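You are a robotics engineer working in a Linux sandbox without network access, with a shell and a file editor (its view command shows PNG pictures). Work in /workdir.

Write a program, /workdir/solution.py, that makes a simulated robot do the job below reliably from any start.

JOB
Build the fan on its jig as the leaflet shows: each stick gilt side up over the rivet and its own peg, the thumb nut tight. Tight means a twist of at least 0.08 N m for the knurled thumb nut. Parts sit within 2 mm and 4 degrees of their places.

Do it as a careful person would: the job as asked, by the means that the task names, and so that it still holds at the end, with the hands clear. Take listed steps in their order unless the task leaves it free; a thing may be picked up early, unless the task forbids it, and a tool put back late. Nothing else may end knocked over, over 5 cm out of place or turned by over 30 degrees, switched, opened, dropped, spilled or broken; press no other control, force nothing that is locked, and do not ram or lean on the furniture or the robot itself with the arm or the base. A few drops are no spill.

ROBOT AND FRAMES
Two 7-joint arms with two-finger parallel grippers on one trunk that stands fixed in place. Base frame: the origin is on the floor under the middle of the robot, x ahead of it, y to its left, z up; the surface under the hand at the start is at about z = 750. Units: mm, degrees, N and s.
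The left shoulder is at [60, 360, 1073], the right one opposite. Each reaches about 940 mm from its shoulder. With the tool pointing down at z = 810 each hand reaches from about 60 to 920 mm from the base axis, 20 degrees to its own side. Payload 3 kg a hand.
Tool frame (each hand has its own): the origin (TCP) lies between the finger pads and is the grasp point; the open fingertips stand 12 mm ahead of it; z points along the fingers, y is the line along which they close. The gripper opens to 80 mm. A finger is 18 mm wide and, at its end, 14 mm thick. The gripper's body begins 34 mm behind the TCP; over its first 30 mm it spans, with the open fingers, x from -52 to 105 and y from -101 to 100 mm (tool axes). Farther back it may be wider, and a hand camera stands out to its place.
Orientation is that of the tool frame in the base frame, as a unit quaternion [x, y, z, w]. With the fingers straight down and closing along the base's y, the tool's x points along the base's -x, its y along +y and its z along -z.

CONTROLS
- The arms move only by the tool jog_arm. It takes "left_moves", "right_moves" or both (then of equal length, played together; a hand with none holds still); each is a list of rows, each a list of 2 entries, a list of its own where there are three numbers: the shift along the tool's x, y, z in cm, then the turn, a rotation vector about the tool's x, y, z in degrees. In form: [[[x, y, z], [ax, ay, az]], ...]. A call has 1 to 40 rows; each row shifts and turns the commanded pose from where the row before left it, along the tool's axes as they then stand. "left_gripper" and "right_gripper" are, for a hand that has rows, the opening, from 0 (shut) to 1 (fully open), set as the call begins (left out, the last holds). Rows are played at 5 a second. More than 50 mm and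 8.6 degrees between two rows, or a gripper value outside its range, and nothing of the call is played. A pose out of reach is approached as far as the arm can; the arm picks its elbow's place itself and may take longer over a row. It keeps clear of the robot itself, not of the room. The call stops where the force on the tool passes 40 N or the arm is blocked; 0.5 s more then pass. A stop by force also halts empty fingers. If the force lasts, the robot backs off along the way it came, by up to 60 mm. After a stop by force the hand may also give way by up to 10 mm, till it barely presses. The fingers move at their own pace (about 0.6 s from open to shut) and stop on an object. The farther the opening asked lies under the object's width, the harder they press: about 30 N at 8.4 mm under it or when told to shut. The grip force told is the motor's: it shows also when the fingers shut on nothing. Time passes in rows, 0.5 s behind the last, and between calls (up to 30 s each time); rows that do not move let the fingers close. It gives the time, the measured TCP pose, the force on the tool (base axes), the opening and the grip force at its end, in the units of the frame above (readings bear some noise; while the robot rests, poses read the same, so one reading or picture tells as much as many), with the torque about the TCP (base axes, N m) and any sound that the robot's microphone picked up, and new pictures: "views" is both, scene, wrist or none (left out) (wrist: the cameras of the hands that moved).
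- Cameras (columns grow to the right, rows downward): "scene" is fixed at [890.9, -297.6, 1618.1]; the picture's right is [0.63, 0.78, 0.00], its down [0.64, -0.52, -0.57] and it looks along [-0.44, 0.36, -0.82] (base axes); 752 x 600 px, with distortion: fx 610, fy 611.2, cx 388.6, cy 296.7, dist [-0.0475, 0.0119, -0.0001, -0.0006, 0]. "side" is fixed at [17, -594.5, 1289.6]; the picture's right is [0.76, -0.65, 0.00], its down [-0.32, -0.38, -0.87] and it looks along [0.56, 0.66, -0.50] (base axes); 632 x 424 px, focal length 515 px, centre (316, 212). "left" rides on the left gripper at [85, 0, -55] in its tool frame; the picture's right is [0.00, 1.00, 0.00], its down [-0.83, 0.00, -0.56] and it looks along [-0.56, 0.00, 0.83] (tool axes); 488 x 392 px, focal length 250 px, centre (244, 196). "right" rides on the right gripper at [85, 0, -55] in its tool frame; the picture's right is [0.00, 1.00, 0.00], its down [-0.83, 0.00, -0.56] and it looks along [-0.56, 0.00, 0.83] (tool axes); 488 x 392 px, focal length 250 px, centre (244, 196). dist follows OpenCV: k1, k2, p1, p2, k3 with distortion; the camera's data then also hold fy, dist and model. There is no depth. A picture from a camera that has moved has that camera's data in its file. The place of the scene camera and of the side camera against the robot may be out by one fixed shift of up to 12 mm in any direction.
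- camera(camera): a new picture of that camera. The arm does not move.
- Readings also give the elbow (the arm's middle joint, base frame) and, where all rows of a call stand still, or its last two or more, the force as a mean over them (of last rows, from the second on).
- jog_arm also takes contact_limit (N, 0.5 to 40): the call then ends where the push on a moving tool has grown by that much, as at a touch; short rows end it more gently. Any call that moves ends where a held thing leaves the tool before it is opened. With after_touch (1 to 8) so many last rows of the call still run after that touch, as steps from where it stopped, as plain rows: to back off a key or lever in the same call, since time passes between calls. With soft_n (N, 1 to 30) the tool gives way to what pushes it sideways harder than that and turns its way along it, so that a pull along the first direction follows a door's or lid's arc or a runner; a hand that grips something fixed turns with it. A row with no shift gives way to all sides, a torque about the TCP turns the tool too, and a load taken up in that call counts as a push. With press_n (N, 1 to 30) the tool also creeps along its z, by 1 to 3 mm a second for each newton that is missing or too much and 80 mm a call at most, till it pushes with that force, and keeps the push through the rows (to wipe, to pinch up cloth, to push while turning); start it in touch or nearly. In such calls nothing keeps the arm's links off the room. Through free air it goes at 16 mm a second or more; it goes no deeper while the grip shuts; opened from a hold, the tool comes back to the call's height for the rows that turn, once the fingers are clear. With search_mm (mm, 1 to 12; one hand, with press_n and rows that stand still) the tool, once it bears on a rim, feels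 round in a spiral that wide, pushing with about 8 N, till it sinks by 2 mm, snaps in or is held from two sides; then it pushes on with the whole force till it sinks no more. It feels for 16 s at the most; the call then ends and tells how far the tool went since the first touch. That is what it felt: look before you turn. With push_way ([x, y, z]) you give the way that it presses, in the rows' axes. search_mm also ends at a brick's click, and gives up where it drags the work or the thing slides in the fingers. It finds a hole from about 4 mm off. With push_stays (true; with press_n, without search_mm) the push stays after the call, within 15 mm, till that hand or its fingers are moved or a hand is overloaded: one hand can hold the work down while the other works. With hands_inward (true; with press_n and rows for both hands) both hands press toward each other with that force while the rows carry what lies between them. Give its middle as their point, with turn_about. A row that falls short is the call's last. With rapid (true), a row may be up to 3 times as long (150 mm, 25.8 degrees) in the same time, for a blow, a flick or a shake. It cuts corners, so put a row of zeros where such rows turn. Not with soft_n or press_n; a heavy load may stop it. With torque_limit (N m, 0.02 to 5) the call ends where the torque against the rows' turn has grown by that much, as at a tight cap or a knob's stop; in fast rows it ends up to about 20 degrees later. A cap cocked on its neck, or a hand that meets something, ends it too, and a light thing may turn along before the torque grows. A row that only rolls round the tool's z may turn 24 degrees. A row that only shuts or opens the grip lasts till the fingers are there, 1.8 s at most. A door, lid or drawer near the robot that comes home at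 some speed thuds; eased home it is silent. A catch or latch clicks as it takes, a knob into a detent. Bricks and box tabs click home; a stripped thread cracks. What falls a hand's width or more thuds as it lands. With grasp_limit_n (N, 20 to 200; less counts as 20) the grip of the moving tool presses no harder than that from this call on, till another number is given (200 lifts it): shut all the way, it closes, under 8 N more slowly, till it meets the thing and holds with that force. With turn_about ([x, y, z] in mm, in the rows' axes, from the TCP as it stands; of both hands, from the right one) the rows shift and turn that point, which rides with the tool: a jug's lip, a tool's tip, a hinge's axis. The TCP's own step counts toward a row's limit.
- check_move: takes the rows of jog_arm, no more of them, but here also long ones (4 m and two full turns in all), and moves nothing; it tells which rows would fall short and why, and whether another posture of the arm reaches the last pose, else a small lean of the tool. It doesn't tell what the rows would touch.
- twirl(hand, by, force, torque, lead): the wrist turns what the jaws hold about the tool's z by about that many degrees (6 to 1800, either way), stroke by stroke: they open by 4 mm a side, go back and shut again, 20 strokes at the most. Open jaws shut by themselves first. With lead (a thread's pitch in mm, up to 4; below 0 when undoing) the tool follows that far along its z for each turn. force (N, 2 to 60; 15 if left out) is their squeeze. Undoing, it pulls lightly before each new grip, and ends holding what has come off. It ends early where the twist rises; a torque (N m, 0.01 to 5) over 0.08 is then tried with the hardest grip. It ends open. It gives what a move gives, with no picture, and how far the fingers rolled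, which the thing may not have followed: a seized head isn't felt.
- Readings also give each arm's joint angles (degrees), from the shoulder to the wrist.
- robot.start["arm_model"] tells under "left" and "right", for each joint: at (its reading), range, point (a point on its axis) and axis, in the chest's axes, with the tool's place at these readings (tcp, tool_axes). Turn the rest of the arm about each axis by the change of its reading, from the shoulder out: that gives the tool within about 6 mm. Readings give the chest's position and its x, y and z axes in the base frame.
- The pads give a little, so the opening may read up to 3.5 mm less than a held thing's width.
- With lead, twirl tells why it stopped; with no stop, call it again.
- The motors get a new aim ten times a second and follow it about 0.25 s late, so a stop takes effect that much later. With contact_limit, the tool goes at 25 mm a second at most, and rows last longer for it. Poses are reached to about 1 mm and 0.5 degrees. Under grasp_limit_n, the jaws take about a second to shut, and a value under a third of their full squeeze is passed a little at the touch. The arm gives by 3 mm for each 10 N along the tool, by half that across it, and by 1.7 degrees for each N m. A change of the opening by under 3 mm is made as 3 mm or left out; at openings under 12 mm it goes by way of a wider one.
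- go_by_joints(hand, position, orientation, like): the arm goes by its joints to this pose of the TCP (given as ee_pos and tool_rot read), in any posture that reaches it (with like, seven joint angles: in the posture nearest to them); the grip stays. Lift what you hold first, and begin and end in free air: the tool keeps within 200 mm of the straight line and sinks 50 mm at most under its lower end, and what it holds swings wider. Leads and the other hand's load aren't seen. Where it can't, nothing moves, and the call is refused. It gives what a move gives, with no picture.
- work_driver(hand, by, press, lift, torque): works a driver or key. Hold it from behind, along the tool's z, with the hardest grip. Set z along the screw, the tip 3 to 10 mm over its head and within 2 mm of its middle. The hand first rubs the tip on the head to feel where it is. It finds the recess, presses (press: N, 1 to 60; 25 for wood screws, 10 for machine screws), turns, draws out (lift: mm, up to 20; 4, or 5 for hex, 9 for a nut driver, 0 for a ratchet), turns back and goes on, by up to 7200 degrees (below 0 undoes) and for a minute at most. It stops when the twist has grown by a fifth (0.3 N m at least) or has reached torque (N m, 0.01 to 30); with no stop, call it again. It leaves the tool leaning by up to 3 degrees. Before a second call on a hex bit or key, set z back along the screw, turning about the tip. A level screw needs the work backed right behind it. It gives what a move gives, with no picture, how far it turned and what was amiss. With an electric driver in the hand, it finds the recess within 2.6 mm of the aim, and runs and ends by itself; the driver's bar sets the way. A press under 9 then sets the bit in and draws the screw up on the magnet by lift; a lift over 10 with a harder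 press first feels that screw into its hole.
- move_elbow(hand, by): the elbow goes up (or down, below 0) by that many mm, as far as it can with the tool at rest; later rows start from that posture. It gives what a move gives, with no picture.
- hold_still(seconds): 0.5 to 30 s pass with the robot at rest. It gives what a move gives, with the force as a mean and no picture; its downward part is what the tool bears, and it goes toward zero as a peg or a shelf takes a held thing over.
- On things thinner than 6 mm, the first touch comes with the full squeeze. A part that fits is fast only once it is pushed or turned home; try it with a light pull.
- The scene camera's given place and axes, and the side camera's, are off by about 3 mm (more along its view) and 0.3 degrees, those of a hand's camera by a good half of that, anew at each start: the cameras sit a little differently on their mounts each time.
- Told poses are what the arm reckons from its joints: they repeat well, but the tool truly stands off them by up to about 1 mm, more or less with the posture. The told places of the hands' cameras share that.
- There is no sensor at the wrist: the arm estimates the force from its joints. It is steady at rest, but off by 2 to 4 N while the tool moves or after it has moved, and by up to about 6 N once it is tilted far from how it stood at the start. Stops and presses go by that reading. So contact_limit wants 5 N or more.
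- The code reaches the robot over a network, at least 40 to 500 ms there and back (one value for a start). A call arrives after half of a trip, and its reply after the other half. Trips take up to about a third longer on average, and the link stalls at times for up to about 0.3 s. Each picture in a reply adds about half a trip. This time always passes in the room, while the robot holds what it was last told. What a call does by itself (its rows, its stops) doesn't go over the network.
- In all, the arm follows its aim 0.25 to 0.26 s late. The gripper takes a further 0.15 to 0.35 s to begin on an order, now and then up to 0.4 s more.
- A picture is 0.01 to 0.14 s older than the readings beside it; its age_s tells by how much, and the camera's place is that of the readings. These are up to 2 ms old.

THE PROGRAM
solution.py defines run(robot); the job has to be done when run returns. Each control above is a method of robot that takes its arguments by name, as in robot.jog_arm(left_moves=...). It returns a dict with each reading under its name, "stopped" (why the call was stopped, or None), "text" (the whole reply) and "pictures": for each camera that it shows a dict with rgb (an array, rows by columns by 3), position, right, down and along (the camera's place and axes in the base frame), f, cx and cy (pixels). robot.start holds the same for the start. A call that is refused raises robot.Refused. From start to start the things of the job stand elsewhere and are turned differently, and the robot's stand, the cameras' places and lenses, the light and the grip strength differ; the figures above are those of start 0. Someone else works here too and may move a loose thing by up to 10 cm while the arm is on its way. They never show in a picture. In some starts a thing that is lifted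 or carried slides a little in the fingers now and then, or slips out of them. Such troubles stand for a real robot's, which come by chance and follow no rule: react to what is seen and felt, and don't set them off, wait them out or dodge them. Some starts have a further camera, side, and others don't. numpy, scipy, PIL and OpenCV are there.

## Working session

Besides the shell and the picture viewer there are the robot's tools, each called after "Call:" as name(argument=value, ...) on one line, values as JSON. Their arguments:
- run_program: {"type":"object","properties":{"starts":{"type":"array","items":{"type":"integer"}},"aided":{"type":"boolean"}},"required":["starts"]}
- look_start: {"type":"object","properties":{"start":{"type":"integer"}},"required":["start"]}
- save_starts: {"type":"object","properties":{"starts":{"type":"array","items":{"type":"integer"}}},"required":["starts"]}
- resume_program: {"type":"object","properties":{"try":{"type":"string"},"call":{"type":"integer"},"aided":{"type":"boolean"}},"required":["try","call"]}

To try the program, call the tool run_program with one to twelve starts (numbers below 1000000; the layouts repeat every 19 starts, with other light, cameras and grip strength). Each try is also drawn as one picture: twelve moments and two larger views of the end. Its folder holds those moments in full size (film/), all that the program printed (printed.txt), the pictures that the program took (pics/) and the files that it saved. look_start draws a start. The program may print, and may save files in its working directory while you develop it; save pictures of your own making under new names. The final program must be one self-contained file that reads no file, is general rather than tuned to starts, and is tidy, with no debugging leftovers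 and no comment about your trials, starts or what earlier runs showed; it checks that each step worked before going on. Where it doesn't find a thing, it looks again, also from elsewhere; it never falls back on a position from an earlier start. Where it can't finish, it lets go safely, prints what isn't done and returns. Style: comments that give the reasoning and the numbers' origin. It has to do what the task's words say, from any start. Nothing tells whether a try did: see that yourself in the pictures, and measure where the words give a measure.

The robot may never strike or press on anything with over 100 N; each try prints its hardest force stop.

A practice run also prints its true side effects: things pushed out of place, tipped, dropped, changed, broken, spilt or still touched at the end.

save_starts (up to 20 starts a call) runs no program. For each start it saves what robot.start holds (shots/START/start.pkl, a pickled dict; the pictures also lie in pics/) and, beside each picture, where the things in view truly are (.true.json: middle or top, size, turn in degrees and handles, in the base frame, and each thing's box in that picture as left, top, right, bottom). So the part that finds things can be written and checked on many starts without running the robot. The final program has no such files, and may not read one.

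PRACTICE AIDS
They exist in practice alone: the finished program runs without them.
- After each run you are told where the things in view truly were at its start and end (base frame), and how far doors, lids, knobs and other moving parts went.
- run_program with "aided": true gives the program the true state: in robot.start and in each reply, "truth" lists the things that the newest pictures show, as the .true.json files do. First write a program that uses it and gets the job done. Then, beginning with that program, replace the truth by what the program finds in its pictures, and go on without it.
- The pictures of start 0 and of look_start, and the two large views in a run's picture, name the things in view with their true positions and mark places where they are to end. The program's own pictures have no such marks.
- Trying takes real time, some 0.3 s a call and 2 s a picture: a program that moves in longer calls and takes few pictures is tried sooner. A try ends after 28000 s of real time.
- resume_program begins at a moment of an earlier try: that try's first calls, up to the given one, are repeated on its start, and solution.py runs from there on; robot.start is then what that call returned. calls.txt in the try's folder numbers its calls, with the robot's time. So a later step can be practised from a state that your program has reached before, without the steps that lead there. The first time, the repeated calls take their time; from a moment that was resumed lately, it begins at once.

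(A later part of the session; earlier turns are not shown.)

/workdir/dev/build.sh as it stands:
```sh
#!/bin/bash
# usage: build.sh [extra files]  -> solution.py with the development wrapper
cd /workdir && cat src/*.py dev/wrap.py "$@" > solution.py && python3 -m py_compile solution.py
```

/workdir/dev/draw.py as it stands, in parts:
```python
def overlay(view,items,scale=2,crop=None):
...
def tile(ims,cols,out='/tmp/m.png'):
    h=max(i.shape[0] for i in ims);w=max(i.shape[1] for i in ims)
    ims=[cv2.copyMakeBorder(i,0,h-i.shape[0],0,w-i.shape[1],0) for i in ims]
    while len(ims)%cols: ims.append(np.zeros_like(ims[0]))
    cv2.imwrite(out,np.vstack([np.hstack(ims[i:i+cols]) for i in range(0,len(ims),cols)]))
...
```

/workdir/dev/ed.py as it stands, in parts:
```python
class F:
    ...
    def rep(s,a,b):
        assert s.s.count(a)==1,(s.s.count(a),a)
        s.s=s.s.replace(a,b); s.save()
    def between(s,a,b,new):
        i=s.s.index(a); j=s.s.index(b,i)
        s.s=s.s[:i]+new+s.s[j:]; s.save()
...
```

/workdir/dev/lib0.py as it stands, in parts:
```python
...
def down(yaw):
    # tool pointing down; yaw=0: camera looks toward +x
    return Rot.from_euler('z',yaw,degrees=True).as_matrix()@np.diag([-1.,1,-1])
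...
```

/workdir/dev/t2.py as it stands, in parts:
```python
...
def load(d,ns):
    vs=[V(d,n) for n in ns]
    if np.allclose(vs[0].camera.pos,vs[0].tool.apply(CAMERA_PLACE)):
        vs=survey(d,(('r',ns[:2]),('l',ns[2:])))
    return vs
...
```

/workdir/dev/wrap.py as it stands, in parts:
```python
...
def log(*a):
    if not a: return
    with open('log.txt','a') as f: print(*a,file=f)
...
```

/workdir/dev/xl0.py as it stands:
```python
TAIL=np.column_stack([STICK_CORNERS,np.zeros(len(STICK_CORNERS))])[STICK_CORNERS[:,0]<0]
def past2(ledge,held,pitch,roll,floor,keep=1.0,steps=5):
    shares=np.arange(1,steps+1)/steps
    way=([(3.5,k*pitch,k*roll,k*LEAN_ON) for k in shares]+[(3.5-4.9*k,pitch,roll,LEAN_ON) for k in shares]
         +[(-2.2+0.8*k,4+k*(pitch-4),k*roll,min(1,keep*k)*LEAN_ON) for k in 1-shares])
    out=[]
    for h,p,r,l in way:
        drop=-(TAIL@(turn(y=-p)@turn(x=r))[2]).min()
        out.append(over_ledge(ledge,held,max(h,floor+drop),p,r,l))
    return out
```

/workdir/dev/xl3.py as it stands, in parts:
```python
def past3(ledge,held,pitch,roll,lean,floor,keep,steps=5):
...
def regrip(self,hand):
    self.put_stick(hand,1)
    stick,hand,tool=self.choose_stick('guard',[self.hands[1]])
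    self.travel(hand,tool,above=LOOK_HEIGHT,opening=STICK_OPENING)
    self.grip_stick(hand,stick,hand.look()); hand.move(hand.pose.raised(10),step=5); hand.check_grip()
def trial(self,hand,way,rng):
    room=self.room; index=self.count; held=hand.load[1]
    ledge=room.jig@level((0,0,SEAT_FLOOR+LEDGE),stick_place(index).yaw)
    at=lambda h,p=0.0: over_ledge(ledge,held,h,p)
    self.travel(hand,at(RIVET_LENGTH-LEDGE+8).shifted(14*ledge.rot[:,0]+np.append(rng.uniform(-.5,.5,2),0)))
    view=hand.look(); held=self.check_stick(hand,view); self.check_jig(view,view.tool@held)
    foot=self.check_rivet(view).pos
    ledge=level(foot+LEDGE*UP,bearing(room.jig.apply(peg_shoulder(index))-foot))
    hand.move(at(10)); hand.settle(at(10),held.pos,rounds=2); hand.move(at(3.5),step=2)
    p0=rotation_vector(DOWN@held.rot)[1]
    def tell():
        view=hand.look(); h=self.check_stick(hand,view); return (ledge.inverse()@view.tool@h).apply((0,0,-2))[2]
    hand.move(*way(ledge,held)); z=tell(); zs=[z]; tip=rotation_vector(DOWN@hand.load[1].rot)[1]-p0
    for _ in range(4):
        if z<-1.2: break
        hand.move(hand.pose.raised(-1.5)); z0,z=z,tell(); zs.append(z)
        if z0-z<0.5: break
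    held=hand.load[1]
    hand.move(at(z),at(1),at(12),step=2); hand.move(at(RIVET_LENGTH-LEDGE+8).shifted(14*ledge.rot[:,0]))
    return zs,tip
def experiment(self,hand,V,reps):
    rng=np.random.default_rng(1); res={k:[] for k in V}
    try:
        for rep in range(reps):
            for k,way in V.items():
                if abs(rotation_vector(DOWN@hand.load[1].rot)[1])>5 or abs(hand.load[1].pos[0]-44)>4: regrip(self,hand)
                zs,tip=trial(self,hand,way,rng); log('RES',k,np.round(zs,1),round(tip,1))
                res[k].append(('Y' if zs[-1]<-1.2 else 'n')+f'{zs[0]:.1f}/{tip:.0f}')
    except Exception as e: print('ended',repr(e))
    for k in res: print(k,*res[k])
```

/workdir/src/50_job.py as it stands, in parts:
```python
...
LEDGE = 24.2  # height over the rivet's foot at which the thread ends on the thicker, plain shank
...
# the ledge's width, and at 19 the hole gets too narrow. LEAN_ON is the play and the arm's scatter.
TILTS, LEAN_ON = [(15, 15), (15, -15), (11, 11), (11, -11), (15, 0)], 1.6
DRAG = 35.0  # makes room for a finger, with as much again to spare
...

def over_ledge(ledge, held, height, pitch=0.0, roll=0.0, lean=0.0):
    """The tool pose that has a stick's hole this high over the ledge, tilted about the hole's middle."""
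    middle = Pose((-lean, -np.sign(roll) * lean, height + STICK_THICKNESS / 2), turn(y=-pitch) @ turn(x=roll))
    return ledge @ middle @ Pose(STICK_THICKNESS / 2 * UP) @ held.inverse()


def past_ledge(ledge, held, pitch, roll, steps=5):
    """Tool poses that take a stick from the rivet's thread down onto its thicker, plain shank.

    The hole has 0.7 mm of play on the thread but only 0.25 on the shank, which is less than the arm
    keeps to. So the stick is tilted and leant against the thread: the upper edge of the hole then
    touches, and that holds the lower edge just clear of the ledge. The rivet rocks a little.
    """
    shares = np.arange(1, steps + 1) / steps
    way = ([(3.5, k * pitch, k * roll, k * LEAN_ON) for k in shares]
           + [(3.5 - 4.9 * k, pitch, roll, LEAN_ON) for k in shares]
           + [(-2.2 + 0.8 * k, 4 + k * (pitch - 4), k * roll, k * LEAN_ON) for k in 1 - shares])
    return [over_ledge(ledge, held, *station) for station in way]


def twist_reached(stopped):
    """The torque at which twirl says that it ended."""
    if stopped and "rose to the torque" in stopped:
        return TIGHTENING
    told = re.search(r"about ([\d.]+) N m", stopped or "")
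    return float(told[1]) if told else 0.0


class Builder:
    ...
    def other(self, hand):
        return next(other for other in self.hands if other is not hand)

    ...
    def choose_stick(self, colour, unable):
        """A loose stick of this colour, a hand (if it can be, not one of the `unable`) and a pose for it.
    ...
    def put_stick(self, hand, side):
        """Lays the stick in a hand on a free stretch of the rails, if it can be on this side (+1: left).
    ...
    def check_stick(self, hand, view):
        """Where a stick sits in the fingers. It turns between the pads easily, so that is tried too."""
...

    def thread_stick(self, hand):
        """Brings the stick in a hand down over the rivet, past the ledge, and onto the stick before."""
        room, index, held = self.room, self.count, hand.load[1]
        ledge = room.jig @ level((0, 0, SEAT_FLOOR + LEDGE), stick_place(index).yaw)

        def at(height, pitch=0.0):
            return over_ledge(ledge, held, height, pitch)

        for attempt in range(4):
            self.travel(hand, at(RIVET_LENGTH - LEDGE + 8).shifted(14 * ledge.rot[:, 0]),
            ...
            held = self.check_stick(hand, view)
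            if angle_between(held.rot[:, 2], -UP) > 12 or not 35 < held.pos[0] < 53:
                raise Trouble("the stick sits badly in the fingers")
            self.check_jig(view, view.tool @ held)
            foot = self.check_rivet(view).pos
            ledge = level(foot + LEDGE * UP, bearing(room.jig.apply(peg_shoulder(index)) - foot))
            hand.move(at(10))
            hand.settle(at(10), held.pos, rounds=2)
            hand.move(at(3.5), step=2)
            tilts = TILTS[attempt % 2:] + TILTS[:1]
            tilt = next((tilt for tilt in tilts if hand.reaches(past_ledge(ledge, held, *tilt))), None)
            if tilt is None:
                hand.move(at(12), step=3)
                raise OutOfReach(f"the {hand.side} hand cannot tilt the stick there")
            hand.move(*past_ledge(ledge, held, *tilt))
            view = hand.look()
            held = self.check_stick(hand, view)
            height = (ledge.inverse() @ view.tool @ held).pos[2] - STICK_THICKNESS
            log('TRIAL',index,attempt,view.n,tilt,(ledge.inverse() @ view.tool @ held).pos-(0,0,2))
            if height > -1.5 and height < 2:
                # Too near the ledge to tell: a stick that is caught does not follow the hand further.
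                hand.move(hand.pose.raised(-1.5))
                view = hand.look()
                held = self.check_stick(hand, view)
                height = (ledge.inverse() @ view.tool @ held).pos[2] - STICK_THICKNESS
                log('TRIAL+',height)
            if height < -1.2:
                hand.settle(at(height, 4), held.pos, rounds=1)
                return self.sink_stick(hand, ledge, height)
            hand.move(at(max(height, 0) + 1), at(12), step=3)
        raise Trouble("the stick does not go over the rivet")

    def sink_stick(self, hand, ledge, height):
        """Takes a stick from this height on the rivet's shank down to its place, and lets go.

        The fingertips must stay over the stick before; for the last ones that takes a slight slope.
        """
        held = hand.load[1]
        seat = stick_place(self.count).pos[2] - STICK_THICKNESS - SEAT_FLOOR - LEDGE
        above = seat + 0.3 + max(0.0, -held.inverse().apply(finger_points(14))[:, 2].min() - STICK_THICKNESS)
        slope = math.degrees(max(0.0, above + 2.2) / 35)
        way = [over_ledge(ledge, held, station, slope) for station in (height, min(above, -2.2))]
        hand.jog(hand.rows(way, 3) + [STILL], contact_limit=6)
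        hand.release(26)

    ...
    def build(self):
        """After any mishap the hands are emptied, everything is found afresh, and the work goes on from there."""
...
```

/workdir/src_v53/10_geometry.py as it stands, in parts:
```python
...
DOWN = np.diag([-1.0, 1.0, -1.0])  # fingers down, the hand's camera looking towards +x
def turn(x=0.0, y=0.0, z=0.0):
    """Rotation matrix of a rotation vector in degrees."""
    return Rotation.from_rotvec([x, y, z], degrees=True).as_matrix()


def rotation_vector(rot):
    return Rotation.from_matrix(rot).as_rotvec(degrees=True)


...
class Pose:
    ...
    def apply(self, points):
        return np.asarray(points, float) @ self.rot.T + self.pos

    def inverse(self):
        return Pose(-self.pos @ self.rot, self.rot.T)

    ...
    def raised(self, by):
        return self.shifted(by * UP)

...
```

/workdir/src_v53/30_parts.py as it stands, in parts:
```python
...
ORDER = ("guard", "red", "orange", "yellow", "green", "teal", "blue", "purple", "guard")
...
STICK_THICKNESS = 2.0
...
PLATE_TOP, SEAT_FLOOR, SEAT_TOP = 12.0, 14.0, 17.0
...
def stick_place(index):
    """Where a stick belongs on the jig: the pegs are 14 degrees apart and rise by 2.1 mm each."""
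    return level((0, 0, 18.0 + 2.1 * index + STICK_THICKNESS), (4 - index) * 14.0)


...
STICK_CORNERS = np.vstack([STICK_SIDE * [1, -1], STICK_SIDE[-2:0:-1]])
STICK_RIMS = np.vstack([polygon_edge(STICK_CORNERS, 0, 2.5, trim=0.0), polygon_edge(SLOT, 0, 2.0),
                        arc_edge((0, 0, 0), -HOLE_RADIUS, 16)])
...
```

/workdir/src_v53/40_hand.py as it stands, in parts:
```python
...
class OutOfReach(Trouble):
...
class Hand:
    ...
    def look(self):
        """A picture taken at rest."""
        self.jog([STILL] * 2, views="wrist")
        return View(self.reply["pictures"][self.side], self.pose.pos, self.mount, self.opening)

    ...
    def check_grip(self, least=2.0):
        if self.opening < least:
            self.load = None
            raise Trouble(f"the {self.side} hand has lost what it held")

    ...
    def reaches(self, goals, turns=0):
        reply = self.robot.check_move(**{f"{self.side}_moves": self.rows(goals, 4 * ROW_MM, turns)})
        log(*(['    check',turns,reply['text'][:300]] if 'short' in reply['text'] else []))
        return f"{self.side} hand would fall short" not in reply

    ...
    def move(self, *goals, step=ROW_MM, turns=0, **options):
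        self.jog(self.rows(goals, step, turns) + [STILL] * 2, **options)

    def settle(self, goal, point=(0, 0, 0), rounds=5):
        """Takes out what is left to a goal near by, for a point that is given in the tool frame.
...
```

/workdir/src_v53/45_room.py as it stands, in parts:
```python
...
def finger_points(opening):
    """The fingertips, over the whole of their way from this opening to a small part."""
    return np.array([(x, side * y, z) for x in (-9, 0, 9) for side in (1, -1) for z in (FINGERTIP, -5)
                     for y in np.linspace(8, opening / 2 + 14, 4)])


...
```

Call:
resume_program(try="053_start12345", call=376)

```text
start 12345: the program ran to its end; ended at 1032 s after 258 calls; force stops 0; side effects: none; picture: runs/058_start12345/film.png
truly, at the start (base frame, mm): fan jig middle [493.0, 100.0, 780.0], turned -90.0 degrees; fan rivet middle [332.0, -50.0, 775.0], turned -154.0 degrees; fan guard stick middle [373.0, 397.0, 770.0], turned 90.0 degrees; red fan stick middle [538.0, -196.0, 770.0], turned -90.0 degrees; orange fan stick middle [503.0, 397.0, 770.0], turned 90.0 degrees; yellow fan stick middle [343.0, -196.0, 770.0], turned -90.0 degrees; green fan stick middle [603.0, -196.0, 770.0], turned -90.0 degrees; teal fan stick middle [438.0, 397.0, 770.0], turned 90.0 degrees; blue fan stick middle [408.0, -196.0, 770.0], turned -90.0 degrees; purple fan stick middle [568.0, 397.0, 770.0], turned 90.0 degrees; fan guard stick middle [473.0, -196.0, 770.0], turned -90.0 degrees; knurled thumb nut middle [337.0, 126.0, 766.0], turned -148.0 degrees; fan leaflet middle [777.0, 158.0, 883.0], turned -93.0 degrees; fan kit board middle [468.0, 100.0, 759.0], turned -90.0 degrees
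truly, at the end (base frame, mm): fan jig middle [493.0, 100.0, 780.0], turned -90.0 degrees; fan rivet middle [413.0, 100.0, 789.0], turned -180.0 degrees; fan guard stick middle [458.0, 167.0, 779.0], turned 56.0 degrees; red fan stick middle [474.0, 154.0, 781.0], turned 42.0 degrees; orange fan stick middle [485.0, 138.0, 783.0], turned 28.0 degrees; yellow fan stick middle [492.0, 119.0, 785.0], turned 14.0 degrees; green fan stick middle [495.0, 100.0, 787.0], turned 0.0 degrees; teal fan stick middle [492.0, 80.0, 789.0], turned -14.0 degrees; blue fan stick middle [485.0, 61.0, 791.0], turned -28.0 degrees; purple fan stick middle [474.0, 45.0, 793.0], turned -42.0 degrees; fan guard stick middle [462.0, 398.0, 770.0], turned 91.0 degrees; knurled thumb nut middle [337.0, 126.0, 766.0], turned -148.0 degrees; fan kit board middle [468.0, 100.0, 759.0], turned -90.0 degrees; fan leaflet middle [777.0, 158.0, 883.0], turned -93.0 degrees
ended Trouble('the guard stick could not be taken where it lay')
(15, 15, 1.6, -9, 1) n2.2/6 n1.7/6 n2.4/6
(11, 11, 1.6, -3.5, 1.5) Y-1.7/1 Y-2.0/1
(11, -11, 1.6, -3.5, 1.5) Y-1.6/1 Y-2.2/1
(15, 0, 1.6, -3.5, 1.5) Y-2.6/-0 Y-2.3/0
(15, -15, 1.6, -3.5, 1.5) Y-1.7/2 Y-2.3/1
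(11, 11, 2.5, -3.5, 1.5) n-0.1/4 Y-1.3/1
(11, 11, 0.9, -3.5, 1.5) Y-0.4/2 Y-1.8/0
(11, 11, 1.6, -9, 1) Y-0.7/1 Y-1.3/1
```

```bash
cd /workdir && python3 - <<'E'
s=open('dev/xl3.py').read()
s=s.replace("""    self.put_stick(hand,1)
    stick,hand,tool=self.choose_stick('guard',[self.hands[1]])
""","""    colour=hand.load[0]; self.put_stick(hand,hand.sign); self.tried=[]
    stick,hand,tool=self.choose_stick(colour,[self.other(hand)])
""").replace("hand.check_grip()\ndef trial","hand.check_grip(); self.tried=[]\ndef trial")
s=s.replace("""    hand.move(at(10)); hand.settle(at(10),held.pos,rounds=2); hand.move(at(3.5),step=2)
""","""    hand.move(at(10)); hand.settle(at(10),held.pos,rounds=2)
    if not hand.reaches(way(ledge,held)): return None,0
    hand.move(at(3.5),step=2)
""")
s=s[:s.index('def experiment')]
open('dev/xl3.py','w').write(s)
E
cat > dev/xl5.py <<'E'
_thread=Builder.thread_stick; _todo={}; _rng=np.random.default_rng(2)
def _thread2(self,hand):
    i=self.count; floor=stick_place(i).pos[2]-STICK_THICKNESS-SEAT_FLOOR-LEDGE-0.1
    if i not in _todo:
        V=[(15,15,1.6,-99,1),(11,11,1.6,floor,1.5),(11,-11,1.6,floor,1.5),(15,0,1.6,floor,1.5),(15,-15,1.6,floor,1.5)]
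        _todo[i]=[V[k] for _ in range(2) for k in _rng.permutation(5)] if i in (0,3,6,7,8) else []
    while _todo[i]:
        v=_todo[i].pop()
        if abs(rotation_vector(DOWN@hand.load[1].rot)[1])>5 or abs(hand.load[1].pos[0]-44)>4: regrip(self,hand)
        zs,tip=trial(self,hand,lambda l,h: past3(l,h,*v),_rng)
        log('RES',i,v[0],v[1],hand.side,*(np.round(zs,1) if zs else ['X']),'tip',round(tip,1))
    return _thread(self,hand)
Builder.thread_stick=_thread2
class _Stop(BaseException): pass
def _nonut(self): raise _Stop()
Builder.screw_nut=_nonut
def run(robot):
    try: Builder(robot).build()
    except _Stop: print('stopped by dev')
E
dev/build.sh dev/xl0.py dev/xl3.py dev/xl5.py
```

```text
(no output)
```

Call:
run_program(starts=[4021,49,80,81,50,64])

```text
start 4021: the program ran to its end; ended at 1905 s after 992 calls; force stops 0; side effects: none; picture: runs/059_start4021/film.png
truly, at the start (base frame, mm): fan jig middle [474.0, 52.0, 780.0], turned -17.0 degrees; fan rivet middle [274.0, -166.0, 766.0], turned -81.0 degrees; fan guard stick middle [373.0, 347.0, 770.0], turned 90.0 degrees; red fan stick middle [538.0, -246.0, 770.0], turned -90.0 degrees; orange fan stick middle [503.0, 347.0, 770.0], turned 90.0 degrees; yellow fan stick middle [343.0, -246.0, 770.0], turned -90.0 degrees; green fan stick middle [603.0, -246.0, 770.0], turned -90.0 degrees; teal fan stick middle [438.0, 347.0, 770.0], turned 90.0 degrees; blue fan stick middle [408.0, -246.0, 770.0], turned -90.0 degrees; purple fan stick middle [568.0, 347.0, 770.0], turned 90.0 degrees; fan guard stick middle [473.0, -246.0, 770.0], turned -90.0 degrees; knurled thumb nut middle [257.0, -131.0, 757.0], turned -104.0 degrees; fan leaflet middle [781.0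, -20.0, 883.0], turned -91.0 degrees; fan kit board middle [468.0, 50.0, 759.0], turned -90.0 degrees
truly, at the end (base frame, mm): fan jig middle [474.0, 52.0, 780.0], turned -17.0 degrees; fan rivet middle [451.0, -24.0, 789.0], turned -17.0 degrees; fan guard stick middle [400.0, 39.0, 779.0], turned 130.0 degrees; red fan stick middle [416.0, 49.0, 781.0], turned 116.0 degrees; orange fan stick middle [435.0, 56.0, 783.0], turned 102.0 degrees; yellow fan stick middle [455.0, 57.0, 785.0], turned 87.0 degrees; green fan stick middle [475.0, 54.0, 787.0], turned 73.0 degrees; teal fan stick middle [493.0, 45.0, 789.0], turned 59.0 degrees; blue fan stick middle [509.0, 33.0, 791.0], turned 45.0 degrees; purple fan stick middle [521.0, 17.0, 793.0], turned 31.0 degrees; fan guard stick middle [530.0, 0.0, 795.0], turned 17.0 degrees; knurled thumb nut middle [257.0, -131.0, 757.0], turned -104.0 degrees; fan kit board middle [468.0, 50.0, 759.0], turned -90.0 degrees; fan leaflet middle [781.0, -20.0, 883.0], turned -91.0 degrees
Looking again: the left hand was stopped in row 30 (left hand): the held thing left the tool; the commanded pose is now the measured one
stopped by dev

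start 49: the program ran to its end; ended at 2039 s after 1239 calls; force stops 0; side effects: none; picture: runs/059_start49/film.png
truly, at the start (base frame, mm): fan jig middle [543.0, 100.0, 780.0], turned -90.0 degrees; fan rivet middle [379.0, 437.0, 775.0], turned -174.0 degrees; fan guard stick middle [423.0, 397.0, 770.0], turned 90.0 degrees; red fan stick middle [588.0, -196.0, 770.0], turned -90.0 degrees; orange fan stick middle [553.0, 397.0, 770.0], turned 90.0 degrees; yellow fan stick middle [393.0, -196.0, 770.0], turned -90.0 degrees; green fan stick middle [653.0, -196.0, 770.0], turned -90.0 degrees; teal fan stick middle [488.0, 397.0, 770.0], turned 90.0 degrees; blue fan stick middle [458.0, -196.0, 770.0], turned -90.0 degrees; purple fan stick middle [618.0, 397.0, 770.0], turned 90.0 degrees; fan guard stick middle [523.0, -196.0, 770.0], turned -90.0 degrees; knurled thumb nut middle [318.0, 18.0, 757.0], turned 120.0 degrees; fan kit board middle [518.0, 100.0, 759.0], turned -90.0 degrees; fan leaflet middle [819.0, 84.0, 883.0], turned -92.0 degrees
truly, at the end (base frame, mm): fan jig middle [543.0, 100.0, 780.0], turned -90.0 degrees; fan rivet middle [463.0, 100.0, 789.0], turned -90.0 degrees; fan guard stick middle [508.0, 167.0, 779.0], turned 56.0 degrees; red fan stick middle [523.0, 154.0, 781.0], turned 42.0 degrees; orange fan stick middle [535.0, 138.0, 783.0], turned 28.0 degrees; yellow fan stick middle [542.0, 119.0, 785.0], turned 14.0 degrees; green fan stick middle [544.0, 100.0, 787.0], turned 1.0 degrees; teal fan stick middle [542.0, 80.0, 789.0], turned -14.0 degrees; blue fan stick middle [535.0, 61.0, 791.0], turned -28.0 degrees; purple fan stick middle [523.0, 45.0, 793.0], turned -42.0 degrees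; fan guard stick middle [509.0, 33.0, 795.0], turned -56.0 degrees; knurled thumb nut middle [318.0, 18.0, 757.0], turned 120.0 degrees; fan kit board middle [518.0, 100.0, 759.0], turned -90.0 degrees; fan leaflet middle [819.0, 84.0, 883.0], turned -92.0 degrees
Looking again: the rivet does not stand in its seat
Looking again: no hand can get there
Looking again: no hand can get there
Looking again: the rivet is not to be seen
stopped by dev

start 80: the program ran to its end; ended at 1569 s after 1015 calls; force stops 0; side effects: none; picture: runs/059_start80/film.png
truly, at the start (base frame, mm): fan jig middle [493.0, 100.0, 780.0], turned -90.0 degrees; fan rivet middle [294.0, 210.0, 775.0], turned 16.0 degrees; fan guard stick middle [373.0, 397.0, 770.0], turned 90.0 degrees; red fan stick middle [538.0, -196.0, 770.0], turned -90.0 degrees; orange fan stick middle [503.0, 397.0, 770.0], turned 90.0 degrees; yellow fan stick middle [343.0, -196.0, 770.0], turned -90.0 degrees; green fan stick middle [603.0, -196.0, 770.0], turned -90.0 degrees; teal fan stick middle [438.0, 397.0, 770.0], turned 90.0 degrees; blue fan stick middle [408.0, -196.0, 770.0], turned -90.0 degrees; purple fan stick middle [568.0, 397.0, 770.0], turned 90.0 degrees; fan guard stick middle [473.0, -196.0, 770.0], turned -90.0 degrees; knurled thumb nut middle [308.0, 252.0, 766.0], turned 75.0 degrees; fan kit board middle [468.0, 100.0, 759.0], turned -90.0 degrees; fan leaflet middle [792.0, 51.0, 883.0], turned -94.0 degrees
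truly, at the end (base frame, mm): fan jig middle [493.0, 100.0, 780.0], turned -90.0 degrees; fan rivet middle [413.0, 100.0, 789.0], turned -1.0 degrees; fan guard stick middle [458.0, 168.0, 779.0], turned 56.0 degrees; red fan stick middle [474.0, 155.0, 781.0], turned 42.0 degrees; orange fan stick middle [485.0, 139.0, 783.0], turned 28.0 degrees; yellow fan stick middle [493.0, 120.0, 785.0], turned 14.0 degrees; green fan stick middle [495.0, 100.0, 787.0], turned 0.0 degrees; teal fan stick middle [492.0, 80.0, 789.0], turned -14.0 degrees; blue fan stick middle [485.0, 62.0, 791.0], turned -28.0 degrees; purple fan stick middle [474.0, 45.0, 793.0], turned -42.0 degrees; fan guard stick middle [459.0, 32.0, 795.0], turned -56.0 degrees; knurled thumb nut middle [308.0, 252.0, 766.0], turned 75.0 degrees; fan kit board middle [468.0, 100.0, 759.0], turned -90.0 degrees; fan leaflet middle [792.0, 51.0, 883.0], turned -94.0 degrees
stopped by dev

start 81: the program ran to its end; ended at 1782 s after 1025 calls; force stops 0; side effects: none; picture: runs/059_start81/film.png
truly, at the start (base frame, mm): fan jig middle [493.0, 50.0, 780.0], turned -90.0 degrees; fan rivet middle [256.0, 79.0, 766.0], turned 86.0 degrees; fan guard stick middle [373.0, 347.0, 770.0], turned 90.0 degrees; red fan stick middle [538.0, -246.0, 770.0], turned -90.0 degrees; orange fan stick middle [503.0, 347.0, 770.0], turned 90.0 degrees; yellow fan stick middle [343.0, -246.0, 770.0], turned -90.0 degrees; green fan stick middle [603.0, -246.0, 770.0], turned -90.0 degrees; teal fan stick middle [438.0, 347.0, 770.0], turned 90.0 degrees; blue fan stick middle [408.0, -246.0, 770.0], turned -90.0 degrees; purple fan stick middle [568.0, 347.0, 770.0], turned 90.0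 degrees; fan guard stick middle [473.0, -246.0, 770.0], turned -90.0 degrees; knurled thumb nut middle [357.0, 128.0, 766.0], turned 72.0 degrees; fan leaflet middle [768.0, 5.0, 883.0], turned -88.0 degrees; fan kit board middle [468.0, 50.0, 759.0], turned -90.0 degrees
truly, at the end (base frame, mm): fan jig middle [493.0, 50.0, 780.0], turned -90.0 degrees; fan rivet middle [413.0, 50.0, 789.0], turned 90.0 degrees; fan guard stick middle [458.0, 118.0, 779.0], turned 56.0 degrees; red fan stick middle [474.0, 104.0, 781.0], turned 42.0 degrees; orange fan stick middle [485.0, 88.0, 783.0], turned 28.0 degrees; yellow fan stick middle [492.0, 70.0, 785.0], turned 14.0 degrees; green fan stick middle [494.0, 50.0, 787.0], turned 0.0 degrees; teal fan stick middle [492.0, 30.0, 789.0], turned -14.0 degrees; blue fan stick middle [485.0, 12.0, 791.0], turned -28.0 degrees; purple fan stick middle [473.0, -4.0, 793.0], turned -42.0 degrees; fan guard stick middle [458.0, -17.0, 795.0], turned -56.0 degrees; knurled thumb nut middle [357.0, 128.0, 766.0], turned 72.0 degrees; fan kit board middle [468.0, 50.0, 759.0], turned -90.0 degrees; fan leaflet middle [768.0, 5.0, 883.0], turned -88.0 degrees
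Looking again: the right hand was stopped in row 4 (right hand): the held thing left the tool; the commanded pose is now the measured one
Looking again: the left hand was stopped in row 4 (left hand): the held thing left the tool; the commanded pose is now the measured one
stopped by dev

start 50: the program ran to its end; ended at 1552 s after 982 calls; force stops 0; side effects: none; picture: runs/059_start50/film.png
truly, at the start (base frame, mm): fan jig middle [474.0, 52.0, 780.0], turned -17.0 degrees; fan rivet middle [274.0, -166.0, 766.0], turned -81.0 degrees; fan guard stick middle [373.0, 347.0, 770.0], turned 90.0 degrees; red fan stick middle [538.0, -246.0, 770.0], turned -90.0 degrees; orange fan stick middle [503.0, 347.0, 770.0], turned 90.0 degrees; yellow fan stick middle [343.0, -246.0, 770.0], turned -90.0 degrees; green fan stick middle [603.0, -246.0, 770.0], turned -90.0 degrees; teal fan stick middle [438.0, 347.0, 770.0], turned 90.0 degrees; blue fan stick middle [408.0, -246.0, 770.0], turned -90.0 degrees; purple fan stick middle [568.0, 347.0, 770.0], turned 90.0 degrees; fan guard stick middle [473.0, -246.0, 770.0], turned -90.0 degrees; knurled thumb nut middle [257.0, -131.0, 757.0], turned -104.0 degrees; fan kit board middle [468.0, 50.0, 759.0], turned -90.0 degrees; fan leaflet middle [781.0, -20.0, 883.0], turned -91.0 degrees
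truly, at the end (base frame, mm): fan jig middle [475.0, 52.0, 780.0], turned -17.0 degrees; fan rivet middle [451.0, -25.0, 789.0], turned -17.0 degrees; fan guard stick middle [400.0, 38.0, 779.0], turned 129.0 degrees; red fan stick middle [417.0, 49.0, 781.0], turned 115.0 degrees; orange fan stick middle [435.0, 55.0, 783.0], turned 101.0 degrees; yellow fan stick middle [456.0, 56.0, 785.0], turned 87.0 degrees; green fan stick middle [475.0, 53.0, 787.0], turned 73.0 degrees; teal fan stick middle [493.0, 45.0, 789.0], turned 59.0 degrees; blue fan stick middle [509.0, 33.0, 791.0], turned 45.0 degrees; purple fan stick middle [521.0, 17.0, 793.0], turned 31.0 degrees; fan guard stick middle [529.0, -1.0, 795.0], turned 17.0 degrees; knurled thumb nut middle [257.0, -131.0, 757.0], turned -104.0 degrees; fan kit board middle [468.0, 50.0, 759.0], turned -90.0 degrees; fan leaflet middle [781.0, -20.0, 883.0], turned -91.0 degrees
stopped by dev

start 64: the program ran to its end; ended at 1435 s after 937 calls; force stops 0; side effects: none; picture: runs/059_start64/film.png
truly, at the start (base frame, mm): fan jig middle [493.0, 50.0, 780.0], turned -90.0 degrees; fan rivet middle [293.0, 375.0, 775.0], turned -58.0 degrees; fan guard stick middle [373.0, 347.0, 770.0], turned 90.0 degrees; red fan stick middle [538.0, -246.0, 770.0], turned -90.0 degrees; orange fan stick middle [503.0, 347.0, 770.0], turned 90.0 degrees; yellow fan stick middle [343.0, -246.0, 770.0], turned -90.0 degrees; green fan stick middle [603.0, -246.0, 770.0], turned -90.0 degrees; teal fan stick middle [438.0, 347.0, 770.0], turned 90.0 degrees; blue fan stick middle [408.0, -246.0, 770.0], turned -90.0 degrees; purple fan stick middle [568.0, 347.0, 770.0], turned 90.0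 degrees; fan guard stick middle [473.0, -246.0, 770.0], turned -90.0 degrees; knurled thumb nut middle [278.0, 57.0, 757.0], turned -111.0 degrees; fan kit board middle [468.0, 50.0, 759.0], turned -90.0 degrees; fan leaflet middle [788.0, 52.0, 883.0], turned -89.0 degrees
truly, at the end (base frame, mm): fan jig middle [493.0, 50.0, 780.0], turned -90.0 degrees; fan rivet middle [413.0, 50.0, 789.0], turned -90.0 degrees; fan guard stick middle [458.0, 118.0, 779.0], turned 56.0 degrees; red fan stick middle [473.0, 105.0, 781.0], turned 42.0 degrees; orange fan stick middle [485.0, 88.0, 783.0], turned 28.0 degrees; yellow fan stick middle [492.0, 70.0, 785.0], turned 14.0 degrees; green fan stick middle [494.0, 50.0, 787.0], turned 0.0 degrees; teal fan stick middle [491.0, 30.0, 789.0], turned -14.0 degrees; blue fan stick middle [485.0, 12.0, 791.0], turned -28.0 degrees; purple fan stick middle [473.0, -5.0, 793.0], turned -42.0 degrees; fan guard stick middle [459.0, -18.0, 795.0], turned -56.0 degrees; knurled thumb nut middle [278.0, 57.0, 757.0], turned -111.0 degrees; fan kit board middle [468.0, 50.0, 759.0], turned -90.0 degrees; fan leaflet middle [788.0, 52.0, 883.0], turned -89.0 degrees
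stopped by dev
```

```bash
cd /workdir && cat > dev/res.py <<'E'
import glob,sys,collections
T=collections.defaultdict(list)
for r in sys.argv[1:]:
  for f in glob.glob(f'/workdir/runs/{int(r):03d}_*/log.txt'):
    for l in open(f):
        if l.startswith('RES'):
            w=l.split(); i=int(w[1]); v=(w[2],w[3]); zs=w[5:-2]; tip=float(w[-1])
            if zs==['X']: T[v,i].append('x'); continue
            zs=list(map(float,zs))
            T[v,i].append(('Y' if len(zs)==1 else 'y') if zs[-1]<-1.2 else 'n' if zs[0]<5 else 'T')
            if tip>3: T[v,i][-1]+='*'
for v in sorted({k[0] for k in T}):
    print(v,' | '.join(f"{i}: "+''.join(sorted(T[v,i])).ljust(15) for i in sorted({k[1] for k in T})))
E
python3 dev/res.py 59; grep -a "TROUBLE" -B3 runs/059_start49/log.txt | grep -v "^    [lr] t=" | cut -c1-160 | head -20; for s in 81 4021; do grep -a "left the tool" -B6 runs/059_start$s/log.txt | grep -v "^    [lr] t=" | cut -c1-120|head -12; done
```

```text
('11', '-11') 0: YYYYYYYYYYYY    | 3: YYYYYYYYYYYy*   | 6: YYYYYYYYYYnn*   | 7: YYYYYYYYYYYY    | 8: YYYYYYnn*yyyy  
('11', '11') 0: YYYYYYYYYYn     | 3: YYYYYYYYYYYy    | 6: T*YYYYYYYYYnn*  | 7: YYYYYYYYYYY     | 8: YYYYYYYn*yyyy  
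('15', '-15') 0: YYYYYYYYYYY     | 3: YYYYYYYYYYYY    | 6: T*YYYYYYYYYYy*  | 7: YYYYYYYYYYYy    | 8: YYYYYYYYYYYY   
('15', '0') 0: T*YYYYYYYYYnn*  | 3: YYYYYYYYYYYY    | 6: YYYYYYYnnn*y    | 7: YYYYYYYYYYYn    | 8: YYYYYYYYYYny   
('15', '15') 0: YYYYYYYYYYYy    | 3: YYYYYYYYYYYY    | 6: YYYYYYYYYYYY    | 7: YYYYYYYYYYYy    | 8: Ynn*n*n*yyyyyy*y*
  held [44.01  0.08  7.3 ] [ 0.28  0.58 -0.15] 0.96 1
  jig (462.64,99.77,760.12) yaw -0.19 tilt 0.13 0.97
  rivet [-0.81  0.31 -0.  ] 0.4
TROUBLE the rivet does not stand in its seat
--
  look v037
  recognise 5 [(np.float64(1.86), 'rivet', 99, 151, 766), (np.float64(1.68), 'rivet', 99, 154, 766), (np.float64(1.66), 'rivet', 100, 159, 781), (np.float64(1.6
FOUND rivet (446.14,87.43,766.22) yaw -25.92 tilt 99.06
TROUBLE no hand can get there
--
  look v048
  recognise 4 [(np.float64(1.82), 'rivet', 101, 156, 766), (np.float64(1.8), 'rivet', 101, 152, 781), (np.float64(1.7), 'rivet', 100, 155, 766), (np.float64(1.6
FOUND rivet (448.00,87.69,766.32) yaw -28.12 tilt 100.79
TROUBLE no hand can get there
--
  look v060
  recognise 5 [(np.float64(1.8), 'rivet', 98, 147, 766), (np.float64(1.75), 'rivet', 98, 154, 766), (np.float64(1.68), 'rivet', 100, 151, 781), (np.float64(1.61
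TROUBLE the rivet is not to be seen
  down 0.6772738720569578
TROUBLE the right hand was stopped in row 4 (right hand): the held thing left the tool; the commanded pose is now the me
--
  down -0.375566352099554
TROUBLE the left hand was stopped in row 4 (left hand): the held thing left the tool; the commanded pose is now the meas
  down 0.33796010128799026
TROUBLE the left hand was stopped in row 30 (left hand): the held thing left the tool; the commanded pose is now the mea
```

```bash
cd /workdir && cat > /tmp/e.py <<'E'
exec(open('dev/ed.py').read())
f=F('50')
f.rep("TILTS, LEAN_ON = [(15, 15), (15, -15), (11, 11), (11, -11), (15, 0)], 1.6","TILTS, LEAN_ON = [(15, 15), (15, -15), (11, -11), (15, 0), (11, 11)], 1.6")
f.between("def past_ledge(","def twist_reached",'''def past_ledge(ledge, held, floor, pitch, roll, steps=5):
    """Tool poses that take a stick from the rivet's thread down onto its thicker, plain shank.

    The hole has 0.7 mm of play on the thread but only 0.25 on the shank, which is less than the arm
    keeps to. So the stick is tilted and leant against the thread: the upper edge of the hole then
    touches, and that holds the lower edge just clear of the ledge. The rivet rocks a little.
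    The stick's tail, which dips as it tilts, stays over the height `floor`.
    """
    def station(height, pitch, roll, share):
        dip = -(STICK_TAIL @ (turn(y=-pitch) @ turn(x=roll))[2, :2]).min()
        return over_ledge(ledge, held, max(height, floor + dip), pitch, roll, share * LEAN_ON)

    shares = np.arange(1, steps + 1) / steps
    return ([station(3.5, k * pitch, k * roll, k) for k in shares]
            + [station(3.5 - 4.9 * k, pitch, roll, 1) for k in shares]
            + [station(-2.2 + 0.8 * k, 4 + k * (pitch - 4), k * roll, min(1.5 * k, 1)) for k in 1 - shares])


''')
f.rep('''    def thread_stick(self, hand):
''','''    def hole_height(self, hand, ledge):
        """How far the stick in a hand is over the ledge, at the lower end of its hole."""
        view = hand.look()
        return (ledge.inverse() @ view.tool @ self.check_stick(hand, view)).pos[2] - STICK_THICKNESS

    def thread_stick(self, hand):
''')
f.between("            tilts = TILTS[attempt % 2:]","            if height < -1.2:",'''            # Rolled the first way, the last stick would come down with its tail on the one before.
            first = attempt % 2 + (index == len(ORDER) - 1)
            ways = (past_ledge(ledge, held, stack_height(index), *tilt) for tilt in TILTS[first:] + TILTS[:first])
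            way = next(filter(hand.reaches, ways), None)
            if way is None:
                hand.move(at(12), step=3)
                raise OutOfReach(f"the {hand.side} hand cannot tilt the stick there")
            hand.move(*way)
            before, height = math.inf, self.hole_height(hand, ledge)
            log('TRIAL',index,attempt,height,rotation_vector(DOWN@hand.load[1].rot))
            # A stick that has only tipped in the fingers follows the hand further down. One that is caught does not.
            while -1.5 < height < min(before - 0.5, 4.0):
                hand.move(hand.pose.raised(-1.5))
                before, height = height, self.hole_height(hand, ledge)
                log('TRIAL+',height)
            held = hand.load[1]
''')
f.rep("            hand.move(at(3.5), step=2)\n            # Rolled","            # Rolled")
f.rep('''            if way is None:
                hand.move(at(12), step=3)
                raise OutOfReach(f"the {hand.side} hand cannot tilt the stick there")
            hand.move(*way)
''','''            if way is None:
                raise OutOfReach(f"the {hand.side} hand cannot tilt the stick there")
            hand.move(at(3.5), step=2)
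            hand.move(*way)
''')
f.rep('''        seat = stick_place(self.count).pos[2] - STICK_THICKNESS - SEAT_FLOOR - LEDGE
        above = seat + 0.3 + max(0.0, -held.inverse().apply(finger_points(14))[:, 2].min() - STICK_THICKNESS)
''','''        jut = -held.inverse().apply(finger_points(14))[:, 2].min() - STICK_THICKNESS
        above = stack_height(self.count) + 0.3 + max(0.0, jut)
''')
f.rep('''def over_ledge(''','''def stack_height(count):
    """Where the next stick's lower face belongs when so many are laid, counted up from the ledge."""
    return stick_place(count).pos[2] - STICK_THICKNESS - SEAT_FLOOR - LEDGE


def over_ledge(''')
g=F('30')
g.rep("STICK_RIMS = ","STICK_TAIL = STICK_CORNERS[STICK_CORNERS[:, 0] < 0]\nSTICK_RIMS = ")
E
python3 /tmp/e.py; sed -n '/def thread_stick/,/def sink_stick/p' src/50_job.py; sed -n '/^def recognise/,/^def [a-z_]*(/p' src/35_search.py; sed -n '/def ground/,/def [a-z_]*(self/p' src/45_room.py
cat > /tmp/t.py <<'E'
exec(open('/workdir/dev/util.py').read())
d='/workdir/runs/059_start49'
tile([overlay(V(d,n),[],2,(120,60,370,300)) for n in (36,37,47,48,59,60)],3)
E
python3 /tmp/t.py; grep -a "recognise\|FOUND\|TROUBLE" runs/059_start49/log.txt | sed 's/np.float64//g' | cut -c1-220 | sed -n 5,22p
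```

```text
    def thread_stick(self, hand):
        """Brings the stick in a hand down over the rivet, past the ledge, and onto the stick before."""
        room, index, held = self.room, self.count, hand.load[1]
        ledge = room.jig @ level((0, 0, SEAT_FLOOR + LEDGE), stick_place(index).yaw)

        def at(height, pitch=0.0):
            return over_ledge(ledge, held, height, pitch)

        for attempt in range(4):
            self.travel(hand, at(RIVET_LENGTH - LEDGE + 8).shifted(14 * ledge.rot[:, 0]),
                        then=[at(3.5), at(0, 11)])
            view = hand.look()
            held = self.check_stick(hand, view)
            if angle_between(held.rot[:, 2], -UP) > 12 or not 35 < held.pos[0] < 53:
                raise Trouble("the stick sits badly in the fingers")
            self.check_jig(view, view.tool @ held)
            foot = self.check_rivet(view).pos
            ledge = level(foot + LEDGE * UP, bearing(room.jig.apply(peg_shoulder(index)) - foot))
            hand.move(at(10))
            hand.settle(at(10), held.pos, rounds=2)
            # Rolled the first way, the last stick would come down with its tail on the one before.
            first = attempt % 2 + (index == len(ORDER) - 1)
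            ways = (past_ledge(ledge, held, stack_height(index), *tilt) for tilt in TILTS[first:] + TILTS[:first])
            way = next(filter(hand.reaches, ways), None)
            if way is None:
                raise OutOfReach(f"the {hand.side} hand cannot tilt the stick there")
            hand.move(at(3.5), step=2)
            hand.move(*way)
            before, height = math.inf, self.hole_height(hand, ledge)
            log('TRIAL',index,attempt,height,rotation_vector(DOWN@hand.load[1].rot))
            # A stick that has only tipped in the fingers follows the hand further down. One that is caught does not.
            while -1.5 < height < min(before - 0.5, 4.0):
                hand.move(hand.pose.raised(-1.5))
                before, height = height, self.hole_height(hand, ledge)
                log('TRIAL+',height)
            held = hand.load[1]
            if height < -1.2:
                hand.settle(at(height, 4), held.pos, rounds=1)
                return self.sink_stick(hand, ledge, height)
            hand.move(at(max(height, 0) + 1), at(12), step=3)
        raise Trouble("the stick does not go over the rivet")

    def sink_stick(self, hand, ledge, height):
def recognise(views, patch, ground):
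    """Which small part a brass patch in the first view shows, and how it lies: (part, pose), or None.

    `ground(point)` is the height of what a thing lies on there. From one side the nut looks much the
    same however it lies, so a guess has to hold in the second view too, and without moving.
    """
    guesses = resting_guesses(views[0], patch, ground)
    best_overlap = max(guess[0] for guess in guesses)
    fits = []
    for overlap, part, guess in guesses:
        if overlap > best_overlap - 0.15:
            first, share = fit_resting(part, guess, views[0])
            pose, other_share = fit_resting(part, first, views[1])
            moved = np.linalg.norm(pose.apply(part.middle) - first.apply(part.middle))
            score = overlap + share + other_share - moved / 30
            if part is NUT:
                score += 0.3 if shows_bore(views[0], first) or shows_bore(views[1], pose) else -0.3 * (pose.tilt > 150)
            fits.append((score, part, pose))
    score, part, pose = max(fits, key=lambda item: item[0])
    log('  recognise',len(fits),[(round(s,2),p.name,round(q.tilt),round(bearing(q.rot[:,2])),round(q.apply(p.middle)[2])) for s,p,q in sorted(fits,key=lambda i:-i[0])[:5]])
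    return (part, pose) if score > 1.8 else None


def fit_resting(part, guess, view):
    def ground(self, point):
        return float(height_of(self.floors(), point))

    def solids(self, wanted=None):
TROUBLE the rivet does not stand in its seat
  recognise 14 [((2.6), 'nut', 0, 136, 758), ((2.31), 'nut', 89, 19, 761), ((2.31), 'nut', 91, -105, 760), ((2.29), 'nut', 91, -76, 760), ((2.28), 'nut', 89, 19, 761)]
FOUND nut (318.23,18.10,749.88) yaw -0.57 tilt 0.37
  recognise 5 [((1.86), 'rivet', 99, 151, 766), ((1.68), 'rivet', 99, 154, 766), ((1.66), 'rivet', 100, 159, 781), ((1.62), 'rivet', 100, 142, 766), ((1.61), 'rivet', 98, 155, 781)]
FOUND rivet (446.14,87.43,766.22) yaw -25.92 tilt 99.06
TROUBLE no hand can get there
  recognise 14 [((2.75), 'nut', 0, -166, 758), ((2.35), 'nut', 91, -74, 760), ((2.34), 'nut', 93, -132, 760), ((2.3), 'nut', 91, -93, 760), ((2.25), 'nut', 90, 39, 760)]
FOUND nut (318.01,18.14,749.84) yaw 0.63 tilt 0.42
  recognise 4 [((1.82), 'rivet', 101, 156, 766), ((1.8), 'rivet', 101, 152, 781), ((1.7), 'rivet', 100, 155, 766), ((1.67), 'rivet', 100, 144, 766)]
FOUND rivet (448.00,87.69,766.32) yaw -28.12 tilt 100.79
TROUBLE no hand can get there
  recognise 14 [((2.67), 'nut', 1, 155, 758), ((2.41), 'nut', 91, -105, 760), ((2.32), 'nut', 91, -105, 760), ((2.31), 'nut', 90, 32, 760), ((2.3), 'nut', 92, -136, 760)]
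FOUND nut (318.09,18.12,749.82) yaw -2.06 tilt 0.76
  recognise 5 [((1.8), 'rivet', 98, 147, 766), ((1.75), 'rivet', 98, 154, 766), ((1.68), 'rivet', 100, 151, 781), ((1.61), 'rivet', 99, 143, 766), ((1.59), 'rivet', 98, 155, 781)]
TROUBLE the rivet is not to be seen
  recognise 14 [((2.69), 'nut', 1, -178, 758), ((2.32), 'nut', 92, -136, 760), ((2.31), 'nut', 90, -106, 760), ((2.31), 'nut', 91, 36, 760), ((2.28), 'nut', 91, -120, 761)]
FOUND nut (318.02,18.25,749.66) yaw -1.36 tilt 0.94
  recognise 5 [((1.84), 'rivet', 100, 151, 781), ((1.82), 'rivet', 100, 151, 781), ((1.73), 'rivet', 98, 148, 766), ((1.69), 'rivet', 99, 161, 766), ((1.61), 'rivet', 100, 142, 766)]
```

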